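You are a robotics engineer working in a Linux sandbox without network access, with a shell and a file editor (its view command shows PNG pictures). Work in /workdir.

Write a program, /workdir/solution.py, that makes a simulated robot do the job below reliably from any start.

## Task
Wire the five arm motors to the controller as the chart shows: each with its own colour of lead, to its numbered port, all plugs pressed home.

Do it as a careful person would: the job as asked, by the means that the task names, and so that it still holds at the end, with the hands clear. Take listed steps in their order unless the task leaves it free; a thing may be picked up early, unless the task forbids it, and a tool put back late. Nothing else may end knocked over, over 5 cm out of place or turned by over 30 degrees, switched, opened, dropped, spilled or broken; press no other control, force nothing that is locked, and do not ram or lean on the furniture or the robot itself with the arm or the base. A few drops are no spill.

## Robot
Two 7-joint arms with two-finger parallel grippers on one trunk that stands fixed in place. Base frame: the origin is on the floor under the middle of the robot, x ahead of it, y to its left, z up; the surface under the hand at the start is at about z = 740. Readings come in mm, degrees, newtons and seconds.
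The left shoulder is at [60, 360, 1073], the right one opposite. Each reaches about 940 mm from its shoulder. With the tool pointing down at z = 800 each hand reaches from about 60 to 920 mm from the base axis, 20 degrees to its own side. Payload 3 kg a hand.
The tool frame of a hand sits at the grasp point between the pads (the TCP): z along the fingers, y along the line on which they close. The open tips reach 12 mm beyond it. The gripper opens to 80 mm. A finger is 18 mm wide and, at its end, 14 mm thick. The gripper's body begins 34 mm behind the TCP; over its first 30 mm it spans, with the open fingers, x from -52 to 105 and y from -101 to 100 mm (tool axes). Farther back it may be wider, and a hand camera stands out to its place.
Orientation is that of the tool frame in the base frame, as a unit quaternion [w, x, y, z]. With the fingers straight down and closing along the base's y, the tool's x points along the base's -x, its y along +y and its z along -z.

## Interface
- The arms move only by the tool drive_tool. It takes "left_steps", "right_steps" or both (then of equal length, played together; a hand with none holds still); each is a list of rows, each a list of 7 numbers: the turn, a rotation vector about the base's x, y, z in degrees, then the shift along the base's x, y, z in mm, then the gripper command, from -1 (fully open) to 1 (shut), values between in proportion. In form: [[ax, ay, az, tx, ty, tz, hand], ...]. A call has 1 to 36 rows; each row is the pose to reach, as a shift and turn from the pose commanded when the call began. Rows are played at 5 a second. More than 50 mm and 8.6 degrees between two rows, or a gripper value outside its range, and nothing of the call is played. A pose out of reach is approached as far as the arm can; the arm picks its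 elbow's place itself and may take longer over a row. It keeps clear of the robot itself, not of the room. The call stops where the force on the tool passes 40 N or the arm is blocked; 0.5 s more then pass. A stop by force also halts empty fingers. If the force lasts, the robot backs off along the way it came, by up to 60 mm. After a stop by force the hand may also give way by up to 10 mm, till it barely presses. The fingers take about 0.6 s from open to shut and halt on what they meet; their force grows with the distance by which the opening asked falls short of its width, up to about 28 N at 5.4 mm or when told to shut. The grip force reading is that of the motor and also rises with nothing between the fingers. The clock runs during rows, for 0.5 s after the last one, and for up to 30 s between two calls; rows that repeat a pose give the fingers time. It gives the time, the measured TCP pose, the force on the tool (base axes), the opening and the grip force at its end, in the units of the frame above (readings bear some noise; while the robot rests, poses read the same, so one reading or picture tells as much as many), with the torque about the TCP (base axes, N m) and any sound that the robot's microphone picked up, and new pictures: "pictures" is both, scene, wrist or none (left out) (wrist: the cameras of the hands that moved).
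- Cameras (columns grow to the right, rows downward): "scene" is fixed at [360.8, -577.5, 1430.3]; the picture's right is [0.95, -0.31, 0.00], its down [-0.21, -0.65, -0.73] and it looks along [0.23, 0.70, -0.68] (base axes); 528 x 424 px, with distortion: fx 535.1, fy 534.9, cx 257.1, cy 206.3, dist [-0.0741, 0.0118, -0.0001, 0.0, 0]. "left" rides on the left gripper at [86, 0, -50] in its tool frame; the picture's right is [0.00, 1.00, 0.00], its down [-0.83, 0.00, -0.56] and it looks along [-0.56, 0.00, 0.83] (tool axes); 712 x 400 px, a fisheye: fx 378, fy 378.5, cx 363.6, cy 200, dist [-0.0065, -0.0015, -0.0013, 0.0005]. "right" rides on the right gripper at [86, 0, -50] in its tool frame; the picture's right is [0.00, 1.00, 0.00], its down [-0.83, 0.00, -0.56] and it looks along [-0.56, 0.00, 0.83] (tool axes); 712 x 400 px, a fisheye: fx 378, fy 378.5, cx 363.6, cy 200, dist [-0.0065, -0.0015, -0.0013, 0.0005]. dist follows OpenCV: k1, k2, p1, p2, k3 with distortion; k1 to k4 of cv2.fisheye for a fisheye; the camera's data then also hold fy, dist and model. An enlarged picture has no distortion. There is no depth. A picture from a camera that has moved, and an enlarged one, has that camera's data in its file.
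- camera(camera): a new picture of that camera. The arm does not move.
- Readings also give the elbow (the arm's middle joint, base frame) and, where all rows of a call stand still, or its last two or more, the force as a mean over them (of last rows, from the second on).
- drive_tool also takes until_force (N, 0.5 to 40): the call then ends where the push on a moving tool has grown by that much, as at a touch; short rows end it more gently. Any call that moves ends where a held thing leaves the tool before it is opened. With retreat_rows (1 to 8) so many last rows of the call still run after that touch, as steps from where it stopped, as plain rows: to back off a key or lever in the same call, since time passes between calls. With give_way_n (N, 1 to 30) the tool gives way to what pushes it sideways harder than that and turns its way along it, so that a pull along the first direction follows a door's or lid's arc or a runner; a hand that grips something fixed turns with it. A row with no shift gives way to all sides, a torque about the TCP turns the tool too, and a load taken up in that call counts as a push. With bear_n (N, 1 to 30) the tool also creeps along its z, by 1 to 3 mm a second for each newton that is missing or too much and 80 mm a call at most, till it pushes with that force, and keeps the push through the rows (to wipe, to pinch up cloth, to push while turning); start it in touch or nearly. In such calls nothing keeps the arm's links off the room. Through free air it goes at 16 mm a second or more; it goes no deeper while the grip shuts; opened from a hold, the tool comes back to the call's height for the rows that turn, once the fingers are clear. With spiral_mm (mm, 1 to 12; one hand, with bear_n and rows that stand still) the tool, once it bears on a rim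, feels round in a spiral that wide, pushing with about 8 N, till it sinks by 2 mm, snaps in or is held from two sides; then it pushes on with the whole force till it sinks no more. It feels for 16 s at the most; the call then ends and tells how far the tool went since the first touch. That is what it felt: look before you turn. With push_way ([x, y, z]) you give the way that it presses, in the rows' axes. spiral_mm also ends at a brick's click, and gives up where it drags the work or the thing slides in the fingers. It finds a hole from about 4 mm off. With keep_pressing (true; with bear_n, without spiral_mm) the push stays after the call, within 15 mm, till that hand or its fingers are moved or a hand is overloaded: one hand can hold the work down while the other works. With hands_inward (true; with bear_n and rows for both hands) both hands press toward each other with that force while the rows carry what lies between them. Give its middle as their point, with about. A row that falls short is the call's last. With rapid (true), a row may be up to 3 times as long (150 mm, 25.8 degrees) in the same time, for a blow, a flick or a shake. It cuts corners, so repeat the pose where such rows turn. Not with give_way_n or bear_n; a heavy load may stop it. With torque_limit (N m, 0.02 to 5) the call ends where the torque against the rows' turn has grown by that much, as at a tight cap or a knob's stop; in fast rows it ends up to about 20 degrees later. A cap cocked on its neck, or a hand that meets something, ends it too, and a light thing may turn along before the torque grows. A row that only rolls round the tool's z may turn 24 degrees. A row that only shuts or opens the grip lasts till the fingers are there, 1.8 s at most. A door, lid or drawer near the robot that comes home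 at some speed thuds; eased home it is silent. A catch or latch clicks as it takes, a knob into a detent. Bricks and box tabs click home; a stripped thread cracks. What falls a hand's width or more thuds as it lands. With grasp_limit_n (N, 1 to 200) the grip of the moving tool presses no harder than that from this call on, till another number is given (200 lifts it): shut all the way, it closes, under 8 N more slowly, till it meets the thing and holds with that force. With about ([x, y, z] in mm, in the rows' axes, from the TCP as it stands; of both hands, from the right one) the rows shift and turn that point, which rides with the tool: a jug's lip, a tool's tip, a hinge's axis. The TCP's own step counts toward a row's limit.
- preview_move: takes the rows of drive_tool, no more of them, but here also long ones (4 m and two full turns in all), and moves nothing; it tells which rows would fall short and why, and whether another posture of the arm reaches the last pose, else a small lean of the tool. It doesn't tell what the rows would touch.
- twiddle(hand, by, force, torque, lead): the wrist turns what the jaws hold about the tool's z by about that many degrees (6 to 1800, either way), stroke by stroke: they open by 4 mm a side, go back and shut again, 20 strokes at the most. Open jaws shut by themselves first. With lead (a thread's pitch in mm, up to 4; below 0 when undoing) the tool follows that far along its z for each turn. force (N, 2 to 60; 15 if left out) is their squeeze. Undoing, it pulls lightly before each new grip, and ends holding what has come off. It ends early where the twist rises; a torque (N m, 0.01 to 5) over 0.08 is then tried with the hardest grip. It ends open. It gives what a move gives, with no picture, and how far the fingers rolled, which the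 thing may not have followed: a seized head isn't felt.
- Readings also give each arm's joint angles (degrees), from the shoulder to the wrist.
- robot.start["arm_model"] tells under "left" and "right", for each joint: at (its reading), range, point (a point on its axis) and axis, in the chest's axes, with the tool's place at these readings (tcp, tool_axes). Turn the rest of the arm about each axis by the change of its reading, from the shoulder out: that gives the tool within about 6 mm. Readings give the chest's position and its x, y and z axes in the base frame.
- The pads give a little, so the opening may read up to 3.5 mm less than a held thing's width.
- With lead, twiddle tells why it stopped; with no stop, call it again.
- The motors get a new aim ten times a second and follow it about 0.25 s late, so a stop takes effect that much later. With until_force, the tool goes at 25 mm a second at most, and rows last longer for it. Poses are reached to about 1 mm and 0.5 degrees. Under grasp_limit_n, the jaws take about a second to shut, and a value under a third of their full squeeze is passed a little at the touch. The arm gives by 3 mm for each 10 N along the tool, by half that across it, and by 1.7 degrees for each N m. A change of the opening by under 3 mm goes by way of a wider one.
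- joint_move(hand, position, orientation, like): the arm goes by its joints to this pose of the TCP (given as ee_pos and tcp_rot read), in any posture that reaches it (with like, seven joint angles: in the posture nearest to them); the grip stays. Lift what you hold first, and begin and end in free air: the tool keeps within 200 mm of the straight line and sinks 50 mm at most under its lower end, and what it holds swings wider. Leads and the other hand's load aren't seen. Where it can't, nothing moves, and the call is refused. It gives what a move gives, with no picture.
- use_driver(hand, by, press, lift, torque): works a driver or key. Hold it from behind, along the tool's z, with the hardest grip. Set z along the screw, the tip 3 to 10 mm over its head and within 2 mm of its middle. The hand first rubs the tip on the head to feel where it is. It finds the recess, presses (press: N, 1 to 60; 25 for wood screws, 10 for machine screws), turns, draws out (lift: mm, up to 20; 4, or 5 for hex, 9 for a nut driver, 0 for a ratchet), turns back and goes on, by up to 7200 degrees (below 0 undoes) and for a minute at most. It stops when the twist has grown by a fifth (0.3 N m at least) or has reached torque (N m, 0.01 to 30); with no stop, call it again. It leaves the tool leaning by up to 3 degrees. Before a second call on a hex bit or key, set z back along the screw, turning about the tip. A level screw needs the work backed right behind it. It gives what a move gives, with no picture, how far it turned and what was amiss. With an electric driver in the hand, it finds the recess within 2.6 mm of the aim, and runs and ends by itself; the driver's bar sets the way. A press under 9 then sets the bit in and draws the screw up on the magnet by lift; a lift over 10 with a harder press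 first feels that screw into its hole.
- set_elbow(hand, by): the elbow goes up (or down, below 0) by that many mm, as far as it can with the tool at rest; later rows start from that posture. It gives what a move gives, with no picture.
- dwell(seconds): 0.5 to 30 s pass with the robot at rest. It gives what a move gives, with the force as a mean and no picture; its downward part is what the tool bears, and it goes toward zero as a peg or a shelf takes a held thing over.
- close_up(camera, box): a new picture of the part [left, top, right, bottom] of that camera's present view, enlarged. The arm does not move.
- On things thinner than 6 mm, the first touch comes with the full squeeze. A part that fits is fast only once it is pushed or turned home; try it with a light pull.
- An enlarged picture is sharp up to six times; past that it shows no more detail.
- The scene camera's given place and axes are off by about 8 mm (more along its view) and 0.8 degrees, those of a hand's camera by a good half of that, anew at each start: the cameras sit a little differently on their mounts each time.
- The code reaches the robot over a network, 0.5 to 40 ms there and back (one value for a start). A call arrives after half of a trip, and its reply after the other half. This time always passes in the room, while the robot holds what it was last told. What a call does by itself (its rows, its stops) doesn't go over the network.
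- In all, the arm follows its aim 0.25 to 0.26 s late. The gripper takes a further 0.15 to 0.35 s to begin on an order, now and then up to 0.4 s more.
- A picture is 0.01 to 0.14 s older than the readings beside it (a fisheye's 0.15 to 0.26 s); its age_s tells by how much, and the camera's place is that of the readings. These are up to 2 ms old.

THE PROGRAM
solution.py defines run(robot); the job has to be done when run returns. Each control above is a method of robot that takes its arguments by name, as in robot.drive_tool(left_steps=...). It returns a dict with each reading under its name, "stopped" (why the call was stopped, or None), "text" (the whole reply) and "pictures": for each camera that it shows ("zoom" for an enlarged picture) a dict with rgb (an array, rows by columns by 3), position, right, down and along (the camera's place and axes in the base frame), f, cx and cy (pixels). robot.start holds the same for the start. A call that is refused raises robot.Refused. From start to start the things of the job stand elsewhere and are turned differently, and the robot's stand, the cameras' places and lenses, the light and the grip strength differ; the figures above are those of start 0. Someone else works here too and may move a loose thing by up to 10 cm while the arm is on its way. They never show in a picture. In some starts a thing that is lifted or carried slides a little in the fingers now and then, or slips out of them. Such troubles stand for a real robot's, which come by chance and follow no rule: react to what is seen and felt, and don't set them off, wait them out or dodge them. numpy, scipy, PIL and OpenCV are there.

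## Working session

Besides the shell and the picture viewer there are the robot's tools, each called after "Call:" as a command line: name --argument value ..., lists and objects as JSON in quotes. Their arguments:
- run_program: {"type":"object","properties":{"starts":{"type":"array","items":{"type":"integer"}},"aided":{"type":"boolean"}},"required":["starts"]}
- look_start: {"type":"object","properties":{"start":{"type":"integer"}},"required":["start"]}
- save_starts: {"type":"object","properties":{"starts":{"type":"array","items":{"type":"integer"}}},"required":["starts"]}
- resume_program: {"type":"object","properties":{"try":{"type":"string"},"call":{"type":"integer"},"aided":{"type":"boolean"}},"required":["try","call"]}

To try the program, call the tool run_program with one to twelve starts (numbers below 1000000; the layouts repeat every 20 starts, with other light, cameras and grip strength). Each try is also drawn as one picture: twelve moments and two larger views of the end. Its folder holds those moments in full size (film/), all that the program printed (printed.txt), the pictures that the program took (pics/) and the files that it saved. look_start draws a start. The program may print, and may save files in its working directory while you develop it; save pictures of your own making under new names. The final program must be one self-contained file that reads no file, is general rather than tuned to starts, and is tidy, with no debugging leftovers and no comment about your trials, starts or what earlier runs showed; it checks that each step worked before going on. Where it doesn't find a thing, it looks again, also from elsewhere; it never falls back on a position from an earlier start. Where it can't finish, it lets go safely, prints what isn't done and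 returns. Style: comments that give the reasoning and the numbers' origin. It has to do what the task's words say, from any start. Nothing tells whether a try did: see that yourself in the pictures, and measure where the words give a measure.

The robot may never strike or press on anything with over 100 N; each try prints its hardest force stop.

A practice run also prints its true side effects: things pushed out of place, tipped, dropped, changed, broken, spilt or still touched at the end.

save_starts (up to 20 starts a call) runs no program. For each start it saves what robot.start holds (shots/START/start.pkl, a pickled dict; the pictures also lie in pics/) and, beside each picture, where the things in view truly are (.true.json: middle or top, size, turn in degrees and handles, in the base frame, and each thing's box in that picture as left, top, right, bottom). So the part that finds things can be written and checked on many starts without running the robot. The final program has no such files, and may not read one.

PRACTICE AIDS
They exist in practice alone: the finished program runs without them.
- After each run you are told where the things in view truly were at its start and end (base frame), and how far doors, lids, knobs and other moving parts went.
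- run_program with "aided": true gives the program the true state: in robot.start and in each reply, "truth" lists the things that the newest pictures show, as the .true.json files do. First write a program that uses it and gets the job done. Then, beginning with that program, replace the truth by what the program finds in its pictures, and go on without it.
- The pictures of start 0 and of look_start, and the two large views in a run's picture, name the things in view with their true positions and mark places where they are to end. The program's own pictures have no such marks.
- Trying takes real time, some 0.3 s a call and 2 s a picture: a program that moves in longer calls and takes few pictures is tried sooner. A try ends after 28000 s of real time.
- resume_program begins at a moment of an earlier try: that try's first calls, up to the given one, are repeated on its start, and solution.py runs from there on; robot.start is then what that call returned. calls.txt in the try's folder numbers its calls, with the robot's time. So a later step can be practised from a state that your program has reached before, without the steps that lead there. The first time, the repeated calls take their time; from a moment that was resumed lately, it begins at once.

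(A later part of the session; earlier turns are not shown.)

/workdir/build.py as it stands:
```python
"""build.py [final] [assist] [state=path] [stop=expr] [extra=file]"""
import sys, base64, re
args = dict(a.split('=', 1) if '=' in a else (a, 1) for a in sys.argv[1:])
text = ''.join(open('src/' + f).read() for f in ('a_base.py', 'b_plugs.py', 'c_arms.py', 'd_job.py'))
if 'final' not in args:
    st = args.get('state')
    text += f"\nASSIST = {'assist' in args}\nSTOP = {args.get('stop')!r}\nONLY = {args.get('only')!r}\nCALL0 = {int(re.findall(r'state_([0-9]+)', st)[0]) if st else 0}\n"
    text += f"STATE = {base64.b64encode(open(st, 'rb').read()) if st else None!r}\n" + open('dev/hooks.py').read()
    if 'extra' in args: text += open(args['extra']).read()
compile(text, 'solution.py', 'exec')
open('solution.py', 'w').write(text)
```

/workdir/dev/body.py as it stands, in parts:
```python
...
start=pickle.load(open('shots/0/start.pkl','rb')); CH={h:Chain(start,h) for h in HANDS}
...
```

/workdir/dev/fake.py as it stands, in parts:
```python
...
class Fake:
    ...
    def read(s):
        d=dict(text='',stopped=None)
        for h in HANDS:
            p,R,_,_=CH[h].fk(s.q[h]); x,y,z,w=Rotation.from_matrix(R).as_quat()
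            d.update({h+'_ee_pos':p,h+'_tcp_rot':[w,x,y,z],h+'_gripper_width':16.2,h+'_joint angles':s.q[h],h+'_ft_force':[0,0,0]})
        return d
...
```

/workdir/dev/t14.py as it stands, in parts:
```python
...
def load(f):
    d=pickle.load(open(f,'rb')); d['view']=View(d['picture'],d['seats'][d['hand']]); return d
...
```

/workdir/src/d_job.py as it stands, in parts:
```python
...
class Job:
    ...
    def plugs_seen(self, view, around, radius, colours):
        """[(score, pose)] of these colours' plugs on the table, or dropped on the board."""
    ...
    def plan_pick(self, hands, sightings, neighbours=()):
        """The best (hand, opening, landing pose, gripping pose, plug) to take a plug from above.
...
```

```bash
        port_hands, plans = self.port_hands(), []
        # A skewed plug turns into line as the jaws shut, but a square grip is surer.
        ways = [(skew, 0) for skew in (0, 15, -15, 30, -30, 40, -40)] + [(0, 36)]
        for hand, (score, plug), flip, (skew, slide), pitch in itertools.product(
                hands, plugs, (0, 180), ways, (90, 80, 70, 62, 105, 120)):
            opening, ahead = 28 + abs(skew) / 8, azimuth(plug.R[:, 2])
            fingers, bulk = hand_points(opening)
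            R = aim(ahead + flip + skew, pitch)
            tool = Pose(plug(MIDDLE) - 6 * R[:, 2], R)
            tool += (plug(MIDDLE)[2] - 3 - tool(fingers)[:, 2].min()) * UP  # tips 3 over the table
            landing = tool + slide * heading(ahead)
            reach = min(reach_left(hand, pose) for pose in (tool, landing, hover(landing)))
            if reach <= 3:
                continue
            room = -self.solid(np.r_[tool(bulk), landing(bulk), landing(fingers)]).max()
            if room < 4:
                continue
            gaps = [-depth_in(other.inverse()(landing(fingers)), [-7, -9, -26], [7, 9, 4]).max()
                    for _, other in [*plugs, *neighbours] if other is not plug]
            # Doubt and tight places weigh most, then an odd grip, then wasted motion.
            risk = (10 * max(1 - score, 0) + 4 * self.times_tried(landing.p)
                    + 1.5 * (4 - min([4, *gaps])) + max(15 - room, 0) / 2 + max(25 - reach, 0) / 4)
            oddness = abs(skew) / 15 + abs(pitch - 85) / 30 + slide / 8
            motion = (2 * (hand not in port_hands)
                      + abs(wrap(azimuth(R[:, 1]) - 90 - inward(hand))) / 90
                      + np.hypot(*(tool.p - self.arms.pose(hand).p)[:2]) / 60)
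            plans.append((risk + oddness + motion, hand, opening, landing, tool, plug))
        if not plans:
            raise Trouble('no plug of it is in sight and in reach')
        return min(plans, key=lambda plan: plan[0])[1:]

    def find_lead(self):
        """Sightings of the present lead's plugs, from as many places as it takes."""
        arms, sightings = self.arms, []
        arms.opening = dict.fromkeys(HANDS, 50)
        for look in range(4):
            arms.go({hand: self.parked(hand, look) for hand in HANDS})
            arms.untwist()
            for hand in HANDS:
                middle = self.board([30, 130 * SIDE[hand], 0])
                sightings += self.plugs_seen(arms.look(hand), middle, 350, [self.colour])
            # White print on black can pass for a plug with its boot, up to a score of 1.
            if any(score > 1 and not self.times_tried(plug(MIDDLE)) for score, plug in sightings):
                break
        return sightings

    def pick(self):
        """Lift the lead by one plug."""
        arms = self.arms
        hand, _, landing, tool, plug = self.plan_pick(HANDS, self.find_lead())
        try:
            # The lead may be moved by 100 meanwhile: go down only on what a near view confirms.
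            for _ in range(4):
                near = hover(landing)
                above = max(near.p[2] + 70, self.board.p[2] + 150)  # over all cables
                legs = [{hand: pose + max(above - pose.p[2], 0) * UP}
                        for pose in (arms.pose(hand), near)]
                arms.go(*legs, {hand: near, OTHER[hand]: self.parked(OTHER[hand])})
                view = arms.look(hand)
                _, opening, landing, tool, plug = self.plan_pick(
                    [hand], self.plugs_seen(view, plug(MIDDLE), 130, [self.colour]),
                    self.plugs_seen(view, plug(MIDDLE), 80, set(COLOURS) - {self.colour}))
                shift, angle = arms.miss(hand, hover(landing))
                if shift < 25 and angle < 35:
                    break
            else:
                raise Trouble('it does not lie still')
        finally:
            self.tried.append(landing.p)
        arms.opening[hand] = opening
        arms.go({hand: landing.back(55)}, {hand: landing.back(22)}, step=20, rest=0)
        arms.settle(hand, landing.back(22), 1.3)
        arms.creep(hand, landing)
        if np.any(landing.p != tool.p):
            arms.creep(hand, tool)
        self.close(hand, 'any', facing(plug, tool.R))

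    def raised(self, hand):
        """Legs that lift a lead within the arm's reach and bring it forward past the board."""
        tool = self.arms.pose(hand)
        if tool.p[2] > 1000:
            return []
        R = aim(azimuth(tool.R[:, 1]) - 90, 80)
        # At 1140 the lead's free end, up to 290 lower, is well over the board.
        return [{hand: tool.back(50)}] + [{hand: Pose([min(tool.p[0], x), tool.p[1], 1140], R)}
                                          for x in (600, self.station(0)[0] + 30)]

    def trail(self, hand, R):
        """Where the lead's free end hangs, from a hand with these axes.

        The cable is stiff, so its end hangs aside, the way it leaves the hand. A plug held from
        behind sends it out past the palm, on the camera's side.
        """
        if self.held[hand].R[2, 2] > 0.85:
            return 35 * unit(R[:, 0] * [1, 1, 0]) - 208 * UP
        rear = -R @ self.held[hand].R[:, 2]
        return 62 * unit(rear * [1, 1, 0]) - (253 - 35 * rear[2]) * UP

    def put_down(self, hand):
        """Lay the lead out in front of the board."""
        R = aim(inward(hand), 80)
        # Dragged farther than it is lowered, the cable cannot curl up. Dragged away from the
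        # side where it leaves, it cannot wind round a finger.
        way = np.sign(self.trail(hand, R)[1]) * heading(90)
        high, low = Pose(self.station(1040) + 170 * way, R), Pose(self.station(780) - 130 * way, R)
        self.arms.go(*self.raised(hand), {hand: high}, {hand: low}, step=30)
        self.release(hand, 50)
        self.arms.go({hand: low + 40 * (UP - way)}, {hand: low + 200 * UP})

    # ---- from hand to hand

    def take(self, hand, kind):
        """Grip the plug that hangs from the other hand."""
        arms, holder = self.arms, OTHER[hand]
        # The forearm of a slanting hand rises toward the holder, unless the lead hangs high.
        place, bearing = ((self.station(990), inward(hand)) if kind == 'side' else
                          ([440, 90 * SIDE[holder], 1190], -76 * SIDE[hand]))
        spot = Pose(place, aim(bearing, 90))
        # A cable keeps some of a sharp bend, so the holder leans the way that lowers its root.
        R = aim(inward(holder) + (0, 25, -25)[self.setbacks % 3],
                100 if self.held[holder].R[0, 2] > 0.7 else 70)
        arms.opening[hand] = 54
        arms.go(*self.raised(holder),
                {holder: Pose(spot.p - self.trail(holder, R), R),
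                 hand: (spot @ grip(20, 10)).back(140)}, rest=8, gentle=True)
        arms.untwist()
        plug = self.line_up(hand, kind, spot, bearing)
        tool = hanging_grip(plug, kind)
        arms.go({hand: tool.back(30)}, {hand: tool}, step=12, rest=0)
        arms.settle(hand, tool, 1.5)
        self.close(hand, kind, plug)

    def line_up(self, hand, kind, spot, bearing):
        """The hanging plug's pose, once it rests near the spot and faces the hand close by."""
        arms, holder = self.arms, OTHER[hand]

        def twist(plug):
            return wrap(bearing - azimuth(hanging_grip(plug, kind).R[:, 2]))

        def carry(plug):
            """The holder's motion that brings the plug to the spot and faces it to the taker."""
            return Pose(spot.p, turn(twist(plug) * UP)) @ Pose(-plug.p)

        def awkward(plug):
            """What the holder lacks in reach and the taker has too much or too little in pitch."""
            pitch = -elevation(hanging_grip(plug, kind).R[:, 2])
            return (max(15 - reach_left(holder, carry(plug) @ arms.pose(holder)), 0)
                    + 4 * max(-12 - pitch, 0, pitch - (30 if kind == 'side' else 44))
                    + abs(twist(plug)) / 60)

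        # After a move the hanging end swings or creeps for 4 to 8 s, so two looks have to agree.
        plug, near = spot, False
        for _ in range(12):
            last, guess = plug, plug if near else spot
            view = arms.zoom(hand, guess(MIDDLE), 55 if near else 100)
            score, plug = hanging_plug(view, self.colour, guess)
            if score < 0.5 or elevation(plug.R[:, 2]) > -12:
                raise Trouble('no plug is seen hanging')
            shift = np.linalg.norm(plug(MIDDLE) - last(MIDDLE))
            if shift > 12 and not near:
                continue
            plug = min(plug, flipped(plug), key=awkward)
            if awkward(plug) > 22:
                raise Trouble('the plug hangs too crooked')
            # The taker itself follows a twist of up to 17.
            if abs(twist(plug)) > 17 or np.linalg.norm(plug.p - spot.p) > 50:
                lift, plug = carry(plug) @ arms.pose(holder), carry(plug) @ plug
                # A cable at rest may not pass on a mere turn, but it follows a light tug.
                arms.go({holder: lift + 15 * UP, hand: hanging_grip(plug, kind).back(65)},
                        {holder: lift}, step=25, rest=8, gentle=True)
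            elif near and shift < 3:
                return plug
            else:
                arms.go({hand: hanging_grip(plug, kind).back(50)}, step=25)
            near = True
        raise Trouble('the hanging plug does not come square and to rest')

    def swap(self, hand):
        """Leave the lead to the other hand alone. Side by side, they bend the cable least."""
        other, side = OTHER[hand], SIDE[hand]
        self.arms.go({other: Pose(self.station(1100) - [0, 50 * side, 0], aim(inward(other), 90)),
                      hand: Pose(self.station(1120) + [0, 110 * side, 0], aim(inward(hand), 55))},
                     step=30)
        self.kind[other] = 'any'
        self.release(hand, 40)
        self.arms.untwist()

    def hand_over(self, hand):
        """Let the first plug go, and grip from behind the one that the other hand has taken."""
        arms, giver = self.arms, OTHER[hand]
        offer = Pose(self.station(1040), aim(inward(giver), 35))
        # Here the cable is slack, and the plug that is let go swings down clear of the giver.
        beside = Pose(offer.p + [0, 110 * SIDE[hand], 140], aim(inward(hand), 70))
        arms.go({giver: offer, hand: beside}, step=30)
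        self.release(hand, 40)
        self.check_hold(giver)
        plug = facing(self.plug(giver), arms.pose(hand).R)
        tool = plug @ GRIPS['rear']
        arms.go({hand: tool.back(70)}, {hand: tool.back(15)}, step=25, rest=0)
        arms.creep(hand, tool)
        self.close(hand, 'rear', plug)
        self.release(giver, 44)
        arms.go({giver: offer.back(30)}, {giver: offer.back(60), hand: tool.back(80)}, rest=0)
        arms.untwist()

    # ---- into the sockets

    def over(self, hand, name, height):
        """The hand's pose that has its plug's nose that high over a socket."""
        return (self.socket(name) + (NOSE + height) * UP) @ self.held[hand].inverse()

    def insert(self, hand, name):
        """Press the plug in until it snaps; where it lands on the rim, feel for the opening."""
        arms = self.arms
        for spiral in (5, 9):
            arms.go(*[{hand: self.over(hand, name, height)} for height in (10, 4)], step=10, rest=0)
            arms.settle(hand, self.over(hand, name, 4), 0.7)
            # The catch takes over 10 N, for which the arm gives by 3 mm and more.
            arms.sounds.clear()
            arms.go({hand: self.over(hand, name, -NOSE - 7)}, step=2, rest=1, until_force=17)
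            if not arms.sounds:
                arms.drive({hand: np.zeros((2, 6))},
                           bear_n=18, spiral_mm=spiral, push_way=[0, 0, -1])
            if arms.sounds[-1:] == ['snap']:
                # Take the load off (5 N for each mm), so that the fingers do not jump as they open.
                arms.go({hand: arms.pose(hand) + 0.2 * arms.force(hand)[2] * UP}, rest=0)
                self.seated.add(name)
                self.release(hand, 30)
                return
            arms.go({hand: arms.pose(hand) + 18 * UP}, step=10)
            self.check_hold(hand)
        self.kind[hand] = 'any'
        raise Trouble(f'the plug did not snap into {name}')

    def set_port(self, hand):
        """Bring both plugs down together, 160 to 190 apart, so that the cable stays slack."""
        arms, other = self.arms, OTHER[hand]
        self.check_hold(other)
        tool = self.over(hand, self.port, 14)
        # The motor hand waits in front of the motors, turned so that the hands stay 35 apart.
        R, side = aim(-65 * SIDE[other], 35), SIDE[other]
        arms.go({hand: tool + [-50, 0, 245], other: Pose(tool.p + [-190, 60 * side, 135], R)},
                {hand: tool + 115 * UP, other: Pose(tool.p + [-155, 85 * side, 110], R)}, step=35)
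        self.check_hold(hand, from_aside=True)  # up here no cable of another lead is in the way
        tool = self.over(hand, self.port, 14)
        arms.go({hand: tool, other: Pose(tool.p + [-155, 65 * side, 33], R)}, step=35)
        self.insert(hand, self.port)

    def set_motor(self, hand):
        """The port hand measures the other's grip, then clears away while that swings round."""
        arms, other, side = self.arms, OTHER[hand], SIDE[hand]
        wait = arms.pose(hand) + 17 * UP
        # This puts the camera 260 from the plug, 45 to the side of its face.
        eye = Pose(wait.p - 160 * heading(70 * side) + 80 * UP, aim(70 * side, 55))
        arms.go({other: arms.pose(other) + [-20, 0, 150]},
                {other: Pose(eye.p + [60, -30 * side, 60], aim(50 * side, 75)), hand: wait},
                {other: eye})
        self.check_hold(hand, from_aside=True)
        # Kept steep, the wrist has the range for the swing.
        steep = Pose(wait.p + [-5, -30 * side, 0], aim(-40 * side, 72))
        over = self.over(hand, self.motor, 22)
        arms.go({other: eye + [40, -100 * side, 80]}, {other: self.parked(other), hand: steep},
                {hand: Pose(over.p + [-30, 0, 25], aim(0, 65))}, {hand: over})
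        self.insert(hand, self.motor)
        away = arms.pose(hand).back(60)
        arms.go({hand: away}, {hand: Pose(away.p + 130 * UP, aim(0, 75))})

    def unplug(self, name):
        """A lead with one loose end is taken up again by the end whose place is known."""
        arms, tool = self.arms, self.socket(name) @ GRIPS['rear']
        port_hands = self.port_hands()
        hand = max(HANDS, key=lambda hand: min(reach_left(hand, tool), 15) + (hand in port_hands))
        arms.opening[hand] = 34
        arms.go({hand: tool + [-40, 0, 200], OTHER[hand]: self.parked(OTHER[hand])},
                {hand: tool.back(70)}, {hand: tool.back(20)}, step=30)
        arms.creep(hand, tool)
        self.seated.remove(name)
        self.close(hand, 'rear', self.socket(name))
        arms.go({hand: tool.back(25)}, step=3)

    # ---- the order of things

    def step(self):
        """Do the next thing for the present lead, going by what the hands hold."""
        holder = {kind: hand for hand, kind in self.kind.items() if kind}
        ends, port_hands = self.seated & {self.motor, self.port}, self.port_hands()
        if ends and 'slant' in holder:
            self.set_motor(holder['slant'])
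        elif ends:
            self.unplug(ends.pop())
        elif 'slant' in holder:
            self.set_port(holder['rear'])
        elif 'side' in holder and OTHER[holder['side']] in port_hands:
            self.hand_over(OTHER[holder['side']])
        elif 'side' in holder:
            self.swap(OTHER[holder['side']])
        elif holder.get('rear') in port_hands:
            self.take(OTHER[holder['rear']], 'slant')
        elif holder:
            self.take(OTHER[holder.popitem()[1]], 'side')
        else:
            self.pick()

    def regroup(self, afresh):
        """After a trouble: keep one grip at most (afresh: none), and park the empty hands."""
        arms = self.arms
        holders = sorted((hand for hand in HANDS if self.kind[hand] and arms.width(hand) > 1.2),
                         key=lambda hand: arms.pose(hand).R[2, 2])  # the steeper hand is kept
        if self.seated & {self.motor, self.port}:
            holders = []
        # An end that is let go must swing down clear of the board.
        if len(holders) == 2 and arms.pose(holders[0]).p[2] < 950:
            arms.go({hand: arms.pose(hand) + [-110, 0, 150] for hand in HANDS}, step=30)
        arms.untwist()
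        for hand in sorted(set(HANDS) - set(holders[:1]), key=lambda hand: arms.pose(hand).p[2]):
            self.release(hand, 34)
            tool = arms.pose(hand)
            # Low down the way out leads up. High up it is level, as the other hand may be above.
            away = Pose([*tool.back(60).p[:2], max(tool.p[2], 950)], tool.R)
            arms.go({hand: tool.back(60 if tool.p[2] < 900 else 10)}, {hand: away},
                    {hand: self.parked(hand)}, step=30)
        for hand in holders[:1]:
            if self.kind[hand] != 'rear' or not is_square(arms.width(hand)):
                self.kind[hand] = 'any'
            if afresh:
                self.put_down(hand)

    def wire(self, row):
        """Work on one lead until both its plugs are home, or nine setbacks have come."""
        self.motor, self.colour, self.port = row
        self.setbacks, self.tried, mended = 0, [], 0
        while not self.seated >= {self.motor, self.port} or mended < self.setbacks:
            try:
                if mended < self.setbacks:
                    # A grip that has led to three troubles is given up for a new one.
                    self.regroup(afresh=self.setbacks % 3 == 0 or self.setbacks > 9)
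                    mended = self.setbacks
                    if self.setbacks >= 9:
                        return
                else:
                    self.step()
            except self.troubles as trouble:
                print(f'{self.colour} lead: {trouble}')
                self.setbacks += 1
                if self.setbacks > 12:  # not even the way back to rest works
                    raise

    def inspect(self, rows):
        """Strike from the plugs that were heard to snap in each one that is now seen not home."""
        arms = self.arms
        arms.opening = dict.fromkeys(HANDS, 80)
        unsure = {name: colour for motor, colour, port in rows
                  for name in self.seated & {motor, port}}
        for look in (0, 1):
            arms.go({hand: self.parked(hand, look) for hand in HANDS})
            for hand, name in itertools.product(HANDS, sorted(unsure)):
                home = self.socket(name)
                if name in unsure and (look or SOCKETS[name][1] * SIDE[hand] >= 0):
                    verdict = is_home(arms.zoom(hand, home(MIDDLE), 45), unsure[name], home)
                    if verdict is not None:
                        del unsure[name]
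                    if verdict is False:
                        self.seated.remove(name)
            if not unsure:
                break


def run(robot):
    job = Job(robot)
    for attempt in range(4):
        try:
            rows = job.survey(attempt)
            break
        except job.troubles as trouble:
            print(f'Looking again: {trouble}')
    else:
        print('Not done: no motor is wired, for the board or the chart could not be made out.')
        return
    # Long runs come first: they lie flat, while the slack of short ones stands in the way.
    rows.sort(key=lambda row: -np.linalg.norm(SOCKETS[row[0]] - SOCKETS[row[2]]))
    try:
        for _ in range(3):
            for row in rows:
                job.wire(row)
            job.inspect(rows)
            if len(job.seated) == len(SOCKETS):
                break
    except job.troubles as trouble:
        print(f'Giving up: {trouble}')
        robot.drive_tool(**{hand + '_steps': [[0] * 6 + [0]] for hand in HANDS})
    for motor, colour, port in rows:
        done = job.seated >= {motor, port}
        print(f"{'Done' if done else 'Not done'}: {motor} by the {colour} lead to port {port}")
EOF
awk 'length>100{print FILENAME":"FNR": "length}' src/*.py; wc -l src/*.py
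python3 - <<'EOF'
exec(open('/workdir/dev/ed.py').read())
f='/workdir/dev/hooks.py'
sub(f,'''def hanging_plug(view, colour, guess, spread=1):
    if spread > 1: _log('  wide'); return _hanging(view, colour, guess, spread)
''','''def hanging_plug(view, colour, guess):
''')
EOF
```

```text
  386 src/a_base.py
  246 src/b_plugs.py
  184 src/c_arms.py
  595 src/d_job.py
 1411 total
```

```bash
cd /workdir && export OMP_NUM_THREADS=1 OPENBLAS_NUM_THREADS=1 && cat > /tmp/eq.py <<'EOF'
import pickle,glob,numpy as np,time
def mod(d):
    g={}; exec(''.join(open(d+'/'+f).read() for f in ('a_base.py','b_plugs.py','c_arms.py','d_job.py')),g); return g
O,N=mod('/tmp/src_before_tidy'),mod('src')
def diff(a,b): return max(abs(a[0]-b[0]),abs(a[1].p-b[1].p).max(),abs(a[1].R-b[1].R).max())
w=0
for f in sorted(glob.glob('runs/032_*/*_hang_*.pkl'))[::3]:
    d=pickle.load(open(f,'rb')); r=[g['hanging_plug'](g['View'](d['picture'],d['seats'][d['hand']]),d['colour'],g['Pose'](*d['guess'])) for g in (O,N)]
    w=max(w,diff(*r))
print('hang',w)
class R:
    class Refused(Exception): pass
def job(g,d):
    from scipy.spatial.transform import Rotation
    r=R(); r.start={'pictures':{'left':None,'right':None}}
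    for h,(p,Rm) in d['tools'].items():
        x,y,z,w=Rotation.from_matrix(Rm).as_quat(); r.start.update({h+'_ee_pos':p,h+'_tcp_rot':[w,x,y,z]})
    j=g['Job'](r); j.board=g['Pose'](*d['board']); j.chart=g['Pose'](*d['chart']); j.seated=d['seated']; j.colour=d['colour']
    j.motor,j.port={'white':('GRIPPER','3'),'blue':('WRIST','5')}[j.colour]; return j
for f in sorted(glob.glob('runs/032_*/*_lying_*.pkl')):
    d=pickle.load(open(f,'rb')); out=[]
    for g in (O,N):
        j=job(g,d); j.setbacks=1; v=g['View'](d['picture'],d['seats'][d['hand']])
        S=j.plugs_seen(v,j.board([30,130*g['SIDE'][d['hand']],0]),350,[j.colour])
        try: pl=j.plan_pick(g['HANDS'],S); pl=np.r_[pl[1],pl[2].p,pl[2].R.ravel()]
        except g['Trouble']: pl=np.zeros(13)
        out.append((S,pl))
    print(f[5:],len(out[0][0]),len(out[1][0]),max([diff(a,b) for a,b in zip(out[0][0],out[1][0])]+[0]),abs(out[0][1]-out[1][1]).max())
for f in sorted(glob.glob('runs/032_*/*_calib_*.pkl')):
    d=pickle.load(open(f,'rb')); b=pickle.load(open(glob.glob(f.rsplit('/',1)[0]+'/*_chart_*')[0],'rb'))['board']
    r=[g['calibrate'](g['Pose'](b[0]+[5,-6,0],b[1]),d['pictures']) for g in (O,N)]
    print('calib',abs(r[0][0].p-r[1][0].p).max(),abs(r[0][1]['left']-r[1][1]['left']).max())
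EOF
python3 /tmp/eq.py; python3 /tmp/q.py | cut -c1-70 | head -50; head -12 dev/body.py
```

```text
hang 2.2737367544323206e-13
032_start64/017_lying_white.pkl 2 2 2.7755575615628914e-17 0.0
032_start64/018_lying_white.pkl 0 0 0 0.0
032_start64/020_lying_white.pkl 2 2 5.551115123125783e-17 0.0
032_start64/090_lying_blue.pkl 0 0 0 0.0
032_start64/091_lying_blue.pkl 2 2 1.1102230246251565e-16 2.220446049250313e-16
032_start64/093_lying_blue.pkl 2 2 5.684341886080802e-14 0.0
032_start71/015_lying_white.pkl 2 2 1.8041124150158794e-16 0.0
032_start71/016_lying_white.pkl 0 0 0 0.0
032_start71/018_lying_white.pkl 2 2 1.1368683772161603e-13 1.1368683772161603e-13
032_start71/088_lying_blue.pkl 0 0 0 0.0
032_start71/089_lying_blue.pkl 2 2 3.885780586188048e-16 2.7755575615628914e-16
032_start71/091_lying_blue.pkl 2 2 2.842170943040401e-14 0.0
calib 2.1899439730077574e-05 9.726970832213411e-05
calib 5.354464535756165e-06 1.5034109821288055e-05
(580, 40) red left 25hb@3/190 34bb@2/350 [ 30.   4. -29. 113.   2.  64
(580, 40) yellow left 24hb@3/190 49bb@2/453 [ 22.   4. -20. 113.   1. 
(580, 40) green left 26hb@3/190 27bb@2/407 [ 32.   4. -31. 113.   2.  
(580, 40) blue left 24hb@3/190 57bb@2/509 [ 15.   4. -13. 113.   1.  6
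(580, 40) blue right 25bh@3/190 39bb@2/363 [ 24.   5. -14. 111.   1.  
(580, 40) white left 25hb@3/190 41bb@2/505 [ 27.   4. -25. 113.   2.  
(580, 40) white right 25bh@3/190 49lb@9/400 [ 15.   5.  -5. 111.   1. 
(580, -10) red left 25hb@3/190 40bb@2/350 [ 30.   5. -23. 112.   2.  6
(580, -10) yellow left 24hb@3/190 55bb@2/453 [ 19.   4. -12. 112.   1.
(580, -10) yellow right 25bh@3/190 41bb@2/454 [ 21.   4. -17. 112.   1
(580, -10) green left 25hb@3/190 32bb@2/407 [ 33.   5. -26. 112.   2. 
(580, -10) green right 25bh@3/190 63bb@0/509 [  3.   4.   2. 112.  -0.
(580, -10) blue right 25bh@4/190 34bb@2/363 [ 23.   4. -19. 112.   1. 
(580, -10) white right 25bh@3/190 46lb@9/400 [ 17.   4. -13. 112.   1.
(580, -60) red left 24hb@3/190 46bb@2/350 [ 28.   6. -17. 110.   2.  6
(580, -60) red right 25bh@3/190 51bb@2/505 [ 14.   4. -14. 113.   1.  
(580, -60) yellow right 25bh@4/190 35bb@2/454 [ 21.   4. -21. 113.   1
(580, -60) green left 25hb@3/190 38bb@2/407 [ 33.   6. -21. 110.   2. 
(580, -60) green right 25bh@3/190 59bb@0/509 [  8.   3.  -8. 113.   1.
(580, -60) blue right 26bh@3/190 30bb@2/363 [ 22.   4. -23. 113.   2. 
(580, -60) white right 25bh@3/190 43bb@2/400 [ 18.   4. -19. 113.   1.
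(630, -60) red left 24hb@3/190 41bb@2/350 [ 20.  14. -10.  98.   3.  6
(630, -60) red right 25bh@3/190 46bb@2/505 [  5.  12.  -6. 101.   1.  
(630, -60) yellow right 26bh@3/190 34bb@2/454 [ 11.  12. -12. 101.   3
(630, -60) green left 25hb@3/190 35bb@2/407 [ 23.  15. -13.  98.   4. 
(630, -60) blue right 26bh@3/190 33bb@2/363 [ 12.  12. -14. 101.   3. 
(630, -60) white right 25bh@3/190 39bb@2/400 [  9.  12. -10. 101.   2.
(630, 40) red left 25hb@3/190 31bb@2/350 [ 20.  13. -20. 101.   5.  67
(630, 40) yellow left 24hb@3/190 44bb@2/453 [ 13.  12. -12. 101.   3. 
(630, 40) green left 26hb@3/190 28bb@2/407 [ 21.  13. -21. 101.   5.  
(630, 40) blue right 25bh@3/190 37bb@2/363 [ 15.  14.  -6.  99.   2.  
(630, 40) white left 25hb@3/190 37bb@2/505 [ 17.  13. -17. 101.   4.  
(630, 40) white right 25bh@3/190 49lb@9/400 [  7.  14.   2.  99.  -1. 
for f in ('src/a_base.py','src/b_plugs.py','src/c_arms.py','src/d_job.py','dev/draw.py'): exec(open(f).read())
Rot=Rotation; exec(open('dev/kin.py').read())
start=pickle.load(open('shots/0/start.pkl','rb')); CH={h:Chain(start,h) for h in HANDS}
def spheres(h,q,sign=1):
    p,R,P,A=CH[h].fk(np.array(q,float))
    # wrist centre: nearest point of j6 axis to j5 axis
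    t=np.linalg.lstsq(np.c_[A[4],-A[5]],P[5]-P[4],rcond=None)[0]; W=P[4]+t[0]*A[4]
    f=A[4]*np.sign((W-P[3])@A[4]); S=[]; names=[]
    for s in (40,60,80): S.append([*(W+sign*A[5]*s),50]); names.append('bulge')
    for s in (40,80,120): S.append([*(W+sign*A[5]*75-f*s),32]); names.append('slim')
    for s in (170,220,280,340): S.append([*(W-f*s),60]); names.append('fore')
    S.append([*W,50]); names.append('l6'); T=Pose(p,R)
```

```bash
cd /workdir && python3 build.py
```

```text
(no output)
```

Call:
run_program --starts '[99,86]'

```text
start 99: the program ran to its end; ended at 749 s after 350 calls; force stops 0; side effects: none; picture: runs/033_start99/film.png
truly, at the start (base frame, mm): red motor lead middle [647.0, 338.0, 743.0]; red plug middle [634.0, 254.0, 746.0], turned 7.0 degrees; red plug middle [678.0, 259.0, 746.0], turned 6.0 degrees; yellow motor lead middle [666.0, -233.0, 744.0]; yellow plug middle [692.0, -152.0, 746.0], turned -31.0 degrees; yellow plug middle [728.0, -176.0, 746.0], turned -33.0 degrees; green motor lead middle [469.0, 211.0, 743.0]; green plug middle [476.0, 127.0, 746.0], turned 19.0 degrees; green plug middle [517.0, 142.0, 746.0], turned 19.0 degrees; blue motor lead middle [600.0, -235.0, 745.0]; blue plug middle [538.0, -176.0, 746.0], turned 32.0 degrees; blue plug middle [576.0, -155.0, 746.0], turned 31.0 degrees; white motor lead middle [749.0, 346.0, 743.0]; white plug middle [715.0, 268.0, 746.0], turned -8.0 degrees; white plug middle [758.0, 262.0, 746.0], turned -8.0 degrees; rumpled club t-shirt middle [610.0, -471.0, 777.0]
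truly, at the end (base frame, mm): red motor lead middle [626.0, 119.0, 866.0]; red plug middle [581.0, 164.0, 798.0], turned -89.0 degrees; red plug middle [690.0, 102.0, 798.0], turned -91.0 degrees; yellow motor lead middle [638.0, 40.0, 861.0]; yellow plug middle [581.0, 102.0, 798.0], turned -90.0 degrees; yellow plug middle [690.0, -22.0, 798.0], turned 90.0 degrees; green motor lead middle [634.0, 104.0, 861.0]; green plug middle [581.0, 40.0, 798.0], turned -89.0 degrees; green plug middle [690.0, 164.0, 798.0], turned -90.0 degrees; blue motor lead middle [621.0, -80.0, 845.0]; blue plug middle [690.0, -84.0, 798.0], turned 90.0 degrees; blue plug middle [581.0, -22.0, 798.0], turned -90.0 degrees; white motor lead middle [641.0, -28.0, 860.0]; white plug middle [581.0, -84.0, 798.0], turned -89.0 degrees; white plug middle [690.0, 40.0, 798.0], turned -90.0 degrees; wiring chart middle [911.0, 117.0, 873.0], turned -87.0 degrees
  calibrated (array([580.8,  39.9, 789.9]), np.float64(-0.02), {'left': array([ 1.6,  1.2,  6.3, -0.2,  0.2, -0.2]), 'right': array([ -3.8,   2.9, -12.6,   0. ,  -0.7,  -0.2])}) from [576.  44. 790.] in 4.6s
  chart [818.6 110.5 739.9] WAr2 SHy4 ELg1 WRb5 GRw3
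   NOTE #262 ['the left tool went since the first touch: [0.0, 1.0, -6.6]', 'heard: snap', 'stopped in row 2 (left hand): it sank and bears again, or is held from two sides; the commanded pose is now the measured one']
  home #341 green [580.8  39.9 789.9] None
  home #342 yellow [580.8 101.9 789.9] None
Done: SHOULDER by the yellow lead to port 4
Done: ELBOW by the green lead to port 1
Done: GRIPPER by the white lead to port 3
Done: WAIST by the red lead to port 2
Done: WRIST by the blue lead to port 5
END #350 t748.6 real 1678s cpu 236s ['1', '2', '3', '4', '5', 'ELBOW', 'GRIPPER', 'SHOULDER', 'WAIST', 'WRIST']

start 86: the program ran to its end; ended at 744 s after 329 calls; force stops 0; side effects: none; picture: runs/033_start86/film.png
truly, at the start (base frame, mm): red motor lead middle [626.0, 261.0, 744.0]; red plug middle [632.0, 182.0, 746.0], turned 24.0 degrees; red plug middle [671.0, 184.0, 746.0], turned 16.0 degrees; yellow motor lead middle [708.0, -384.0, 743.0]; yellow plug middle [654.0, -318.0, 746.0], turned 24.0 degrees; yellow plug middle [695.0, -300.0, 746.0], turned 24.0 degrees; green motor lead middle [574.0, 241.0, 745.0]; green plug middle [542.0, 158.0, 746.0], turned -8.0 degrees; green plug middle [586.0, 161.0, 746.0], turned -8.0 degrees; blue motor lead middle [595.0, -353.0, 743.0]; blue plug middle [560.0, -275.0, 746.0], turned 9.0 degrees; blue plug middle [604.0, -268.0, 746.0], turned 9.0 degrees; white motor lead middle [730.0, 288.0, 743.0]; white plug middle [710.0, 206.0, 746.0], turned 2.0 degrees; white plug middle [754.0, 207.0, 746.0], turned 2.0 degrees; rumpled club t-shirt middle [610.0, -571.0, 777.0]
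truly, at the end (base frame, mm): red motor lead middle [615.0, 18.0, 847.0]; red plug middle [581.0, 64.0, 798.0], turned 92.0 degrees; red plug middle [690.0, 2.0, 798.0], turned 89.0 degrees; yellow motor lead middle [653.0, -42.0, 839.0]; yellow plug middle [581.0, 2.0, 798.0], turned 89.0 degrees; yellow plug middle [690.0, -122.0, 798.0], turned 90.0 degrees; green motor lead middle [623.0, 7.0, 840.0]; green plug middle [690.0, 64.0, 798.0], turned -90.0 degrees; green plug middle [581.0, -60.0, 798.0], turned -90.0 degrees; blue motor lead middle [623.0, -149.0, 831.0]; blue plug middle [690.0, -184.0, 798.0], turned 90.0 degrees; blue plug middle [581.0, -122.0, 798.0], turned 90.0 degrees; white motor lead middle [648.0, -133.0, 829.0]; white plug middle [690.0, -60.0, 798.0], turned -90.0 degrees; white plug middle [581.0, -184.0, 798.0], turned 89.0 degrees; rumpled club t-shirt middle [610.0, -571.0, 777.0]
  calibrated (array([581.1, -60.1, 790.1]), np.float64(-0.0), {'left': array([-2.4, -1.8,  9.4,  0.6,  0.2,  0.8]), 'right': array([ 1.4,  4.6,  4.1,  0.4, -0.2, -0.1])}) from [580. -64. 790.] in 4.5s
  chart [815.6 -94.8 740.1] WAr2 SHy4 ELg1 WRb5 GRw3
  home #322 green [581.1 -60.1 790.1] None
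Done: SHOULDER by the yellow lead to port 4
Done: ELBOW by the green lead to port 1
Done: GRIPPER by the white lead to port 3
Done: WAIST by the red lead to port 2
Done: WRIST by the blue lead to port 5
END #329 t742.4 real 1655s cpu 237s ['1', '2', '3', '4', '5', 'ELBOW', 'GRIPPER', 'SHOULDER', 'WAIST', 'WRIST']
```

View /workdir/runs/033_start99/film.png

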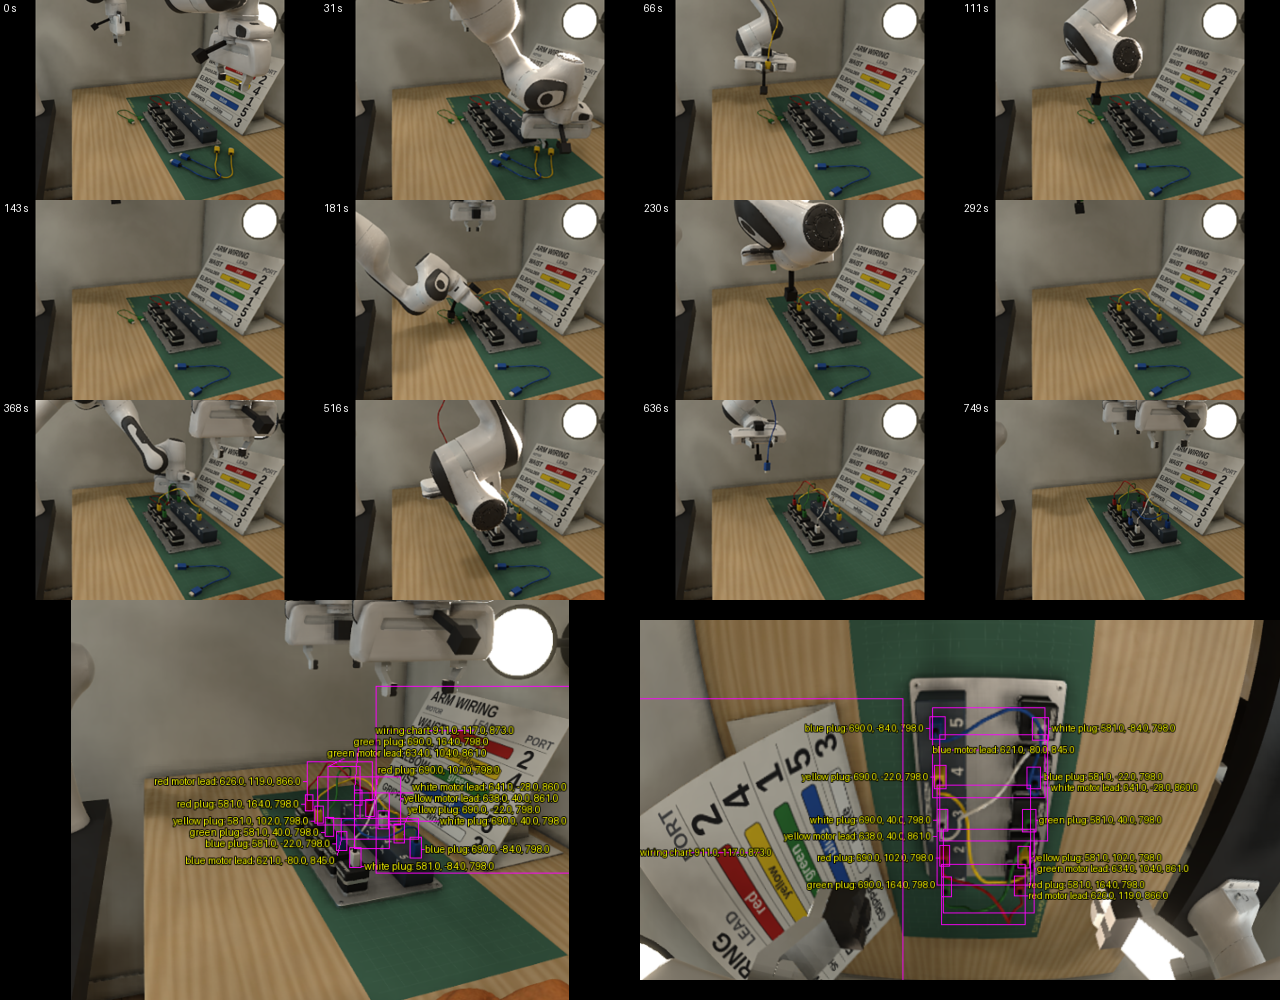

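```bash
cd /workdir && for r in runs/033_*; do echo $r; grep -E "aside|held" $r/log.txt | cut -c1-130; done
```

```text
runs/033_start86
  held #36 0.84 moved [ 3.  -0.1 -4.3] [-0.   0.7 -0. ] c [ 451.3   -3.5 1043.7] yaw 0 tilt 36 
  held #58 0.73 moved [-0.6  0.3  0.2] [ 0.1 -5.  -0. ] c [ 443.4  -95.8 1197.7] yaw -5 tilt 16 
  aside #60 0.59 moved [-0.4  0.1  0.6] [-0.  -1.5  0. ] c [ 690.6 -122.1  934.9] yaw 90 tilt 2 
  held #61 0.47 moved [ 0.2 -0.2  0.1] [ 0.1  0.  -0.1] c [ 690.5 -122.3  934.8] yaw -90 tilt 2 
  aside #70 0.70 moved [ 0.9  0.  -1.3] [ 0.2 -2.1 -0.2] c [536.9 -57.3 875.1] yaw 25 tilt 15 
  held #71 0.35 moved [-0.1 -0.3  0. ] [ 0.1  0.  -0.1] c [536.6 -57.5 875.1] yaw 25 tilt 15 
  held #99 0.77 moved [ 1.3  0.5 -1.4] [ 0.1  1.3 -0. ] c [ 450.7    7.3 1045.1] yaw 0 tilt 36 
  held #114 0.67 moved [ 1.1  0.2 -1.6] [-0.1 -4.   0.2] c [ 437.6   88.1 1196.1] yaw -22 tilt 15 
  aside #116 0.55 moved [-0.7  0.1  0.9] [-0.  -0.8  0. ] c [690.   63.6 933.4] yaw 90 tilt 1 
  held #117 0.56 moved [-0.3 -0.7 -0.1] [-0.   0.1 -0.1] c [690.4  62.9 933.5] yaw 90 tilt 1 
  aside #124 0.57 moved [-1.5 -0.1 -0.1] [-0.3 -2.   0.2] c [532.9  -1.4 874.7] yaw -25 tilt 14 
  held #125 0.74 moved [0.1 0.2 0.3] [ 0.2 -0.  -0.1] c [532.8  -1.2 874.4] yaw -25 tilt 14 
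  held #169 0.79 moved [-0.3  0.  -0.6] [-0.  -0.9  0. ] c [ 450.5   -9.5 1045.2] yaw -0 tilt 34 
  held #184 0.79 moved [-0.1 -0.2  0.3] [-0.3 -4.5  0.3] c [ 445.7  -89.9 1194.6] yaw 11 tilt 15 
  aside #186 0.67 moved [ 0.3 -0.   0.6] [-0.  -2.6 -0.1] c [690.6 -60.3 934.7] yaw -90 tilt 3 
  held #187 0.26 moved [ 0.3 -0.3  0.1] [-0.1 -0.  -0.2] c [690.3 -60.7 934.6] yaw -89 tilt 3 
  aside #194 0.72 moved [ 1.   0.  -0.5] [ 0.1 -0.7 -0.2] c [538.    4.8 872.9] yaw 25 tilt 13 
  held #195 0.44 moved [-0.1 -0.2  0.1] [ 0.2  0.  -0.1] c [537.9   4.6 872.9] yaw 25 tilt 13 
  held #225 0.84 moved [ 1.5  0.6 -2.5] [0.1 1.8 0.1] c [ 450.6    7.9 1044.5] yaw -0 tilt 37 
  held #241 0.64 moved [-4.   0.1  4.7] [ 0.1 -0.2 -0. ] c [ 439.   101.2 1197.2] yaw -17 tilt 7 
  aside #243 0.57 moved [-0.9  0.1  0.5] [-0.1 -0.4  0.1] c [691.5   1.8 935.8] yaw 90 tilt 0 
  held #244 0.35 moved [ 0.1 -0.2  0.1] [-0.8  0.   0. ] c [691.4   1.4 935.7] yaw 90 tilt 1 
  aside #252 0.57 moved [-0.3 -0.1  0.1] [-0.3 -6.5  0.3] c [537.4 -55.1 874.7] yaw -25 tilt 14 
  held #253 0.61 moved [-0.1  0.3  0.2] [ 0.3  0.  -0.2] c [537.1 -54.8 874.7] yaw -25 tilt 14 
  held #281 0.79 moved [ 3.1 -0.1 -3.7] [-0.  -1.5 -0. ] c [ 451.5   -5.1 1044. ] yaw 0 tilt 34 
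  held #298 0.78 moved [-1.2 -0.2  3.1] [ 0.  -5.  -0.1] c [ 435.   -94.7 1195.1] yaw 20 tilt 15 
  aside #300 0.59 moved [ 0.5 -0.1 -0.2] [-0.  -2.9 -0.1] c [ 688.9 -184.2  934.9] yaw -89 tilt 3 
  held #301 0.48 moved [ 0.1 -0.1  0.1] [-0.2  0.  -0. ] c [ 688.8 -184.3  934.9] yaw -89 tilt 3 
  aside #309 0.59 moved [ 0.5  0.  -1. ] [-0.1 -1.9  0. ] c [ 537.8 -121.   873.4] yaw 25 tilt 15 
  held #310 0.55 moved [-0.1  0.1  0. ] [ 0.2  0.  -0.1] c [ 537.9 -121.   873.4] yaw 25 tilt 15 
runs/033_start99
  held #55 0.80 moved [ 1.4  1.  -2. ] [-0.2  2.1  0.5] c [ 451.4    5.9 1043.4] yaw -0 tilt 37 
  held #71 0.76 moved [-0.8  0.9  0.4] [-0.2 -1.5  0.4] c [ 436.    90.9 1195.4] yaw -11 tilt 14 
  aside #73 0.58 moved [-0.5  0.1  0.5] [-0.  -1.1  0.1] c [690.7 -23.2 933.5] yaw -90 tilt 1 
  held #74 0.41 moved [-0.2 -0.4 -0.1] [ 0.4  0.  -0. ] c [690.8 -23.5 933.6] yaw -90 tilt 1 
  aside #82 0.63 moved [-0.3 -0.  -0.7] [-0.2  0.4  0.3] c [532.6 -85.1 873.8] yaw -25 tilt 9 
  held #83 0.47 moved [ 0.1 -0.4  0.1] [ 0.  -0.  -0.2] c [533.  -85.2 873.6] yaw -25 tilt 9 
  held #115 0.79 moved [1.  0.8 0.4] [0.1 0.  0.2] c [ 449.2    9.5 1042.7] yaw -0 tilt 35 
  held #133 0.65 moved [ 0.   0.8 -0.4] [ 0.2 -3.8  0.1] c [ 444.9   91.8 1196.8] yaw -10 tilt 28 
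  aside #135 0.60 moved [-2.3  0.   1.6] [ 0. -1.  0.] c [692.  166.  933.3] yaw 90 tilt 1 
  held #136 0.61 moved [-0.2 -0.4 -0.1] [-0.1  0.1 -0. ] c [692.3 165.6 933.4] yaw -90 tilt 1 
  aside #144 0.57 moved [-1.6  0.  -0.1] [-0.2  3.   0.1] c [533.9 101.4 875.8] yaw -25 tilt 9 
  held #145 0.49 moved [ 0.  -0.4  0.1] [-0.1  0.  -0.1] c [534.3 101.2 875.8] yaw -25 tilt 9 
  held #179 0.84 moved [ 0.6  0.8 -0.5] [-0.   0.7  0.4] c [ 449.    10.7 1044.3] yaw -0 tilt 36 
  held #194 0.71 moved [-0.5  0.6 -0.5] [ 0.2 -0.  -0. ] c [ 442.4   93.4 1197.1] yaw -10 tilt 13 
  aside #196 0.64 moved [-0.2 -0.   0.7] [ 0.2  1.1 -0. ] c [689.9  40.6 932.7] yaw 90 tilt 1 
  held #197 0.62 moved [-0.8 -0.5 -0.3] [-0.3  0.  -0. ] c [690.7  40.  932.9] yaw 90 tilt 1 
  aside #204 0.70 moved [ 0.1 -0.1 -1.2] [-0.2  0.1  0.2] c [532.2 -24.1 873.9] yaw -25 tilt 8 
  held #205 0.49 moved [ 0.1 -0.   0.2] [ 0.1 -0.  -0.1] c [532.2 -24.  873.8] yaw -25 tilt 8 
  held #236 0.82 moved [ 0.3  0.5 -2.5] [ 0.3  0.8 -0. ] c [ 450.8    8.4 1045.5] yaw -0 tilt 36 
  held #251 0.70 moved [-1.4  0.7  0.3] [ 0.2 -2.1 -0.1] c [ 444.5   91.  1198.6] yaw -9 tilt 18 
  aside #253 0.54 moved [-0.9 -0.   1.2] [-0.1 -0.5  0. ] c [690.3 100.7 931.8] yaw 90 tilt 1 
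  held #254 0.24 moved [-0.1 -0.  -0.1] [-0.2  0.1 -0. ] c [690.4 100.6 931.9] yaw 90 tilt 1 
   NOTE #262 ['the left tool went since the first touch: [0.0, 1.0, -6.6]', 'heard: snap', 'stopped in row 2 (left hand): it sank 
  aside #266 0.59 moved [-1.1  0.1 -0.2] [-0.1  0.3  0.1] c [536.8  41.4 879.5] yaw -25 tilt 10 
  held #267 0.45 moved [ 0.  -0.   0.1] [-0.  -0.  -0.1] c [536.9  41.5 879.4] yaw -25 tilt 10 
  held #300 0.77 moved [ 1.9  0.1 -3.8] [ 0.   0.8 -0. ] c [ 451.    -6.4 1044.2] yaw 0 tilt 36 
  held #315 0.67 moved [-0.8 -0.2  0.9] [ 0.3 -6.3 -0.3] c [ 434.5  -92.  1195.9] yaw 16 tilt 14 
  aside #317 0.60 moved [-0.7 -0.   1.2] [ 0.4 -3.5 -0.1] c [691.3 -82.9 932. ] yaw -90 tilt 3 
  held #318 0.47 moved [ 0.5 -0.   0.2] [-0.5 -0.1 -0. ] c [690.8 -83.  931.8] yaw -90 tilt 3 
  aside #326 0.61 moved [ 2.3  0.1 -1.3] [ 0.1  1.8 -0.1] c [534.5 -17.6 874.1] yaw 25 tilt 12 
  held #327 0.41 moved [-0.1 -0.3  0.1] [-0.1  0.  -0. ] c [534.3 -17.9 874.1] yaw 25 tilt 12 
```

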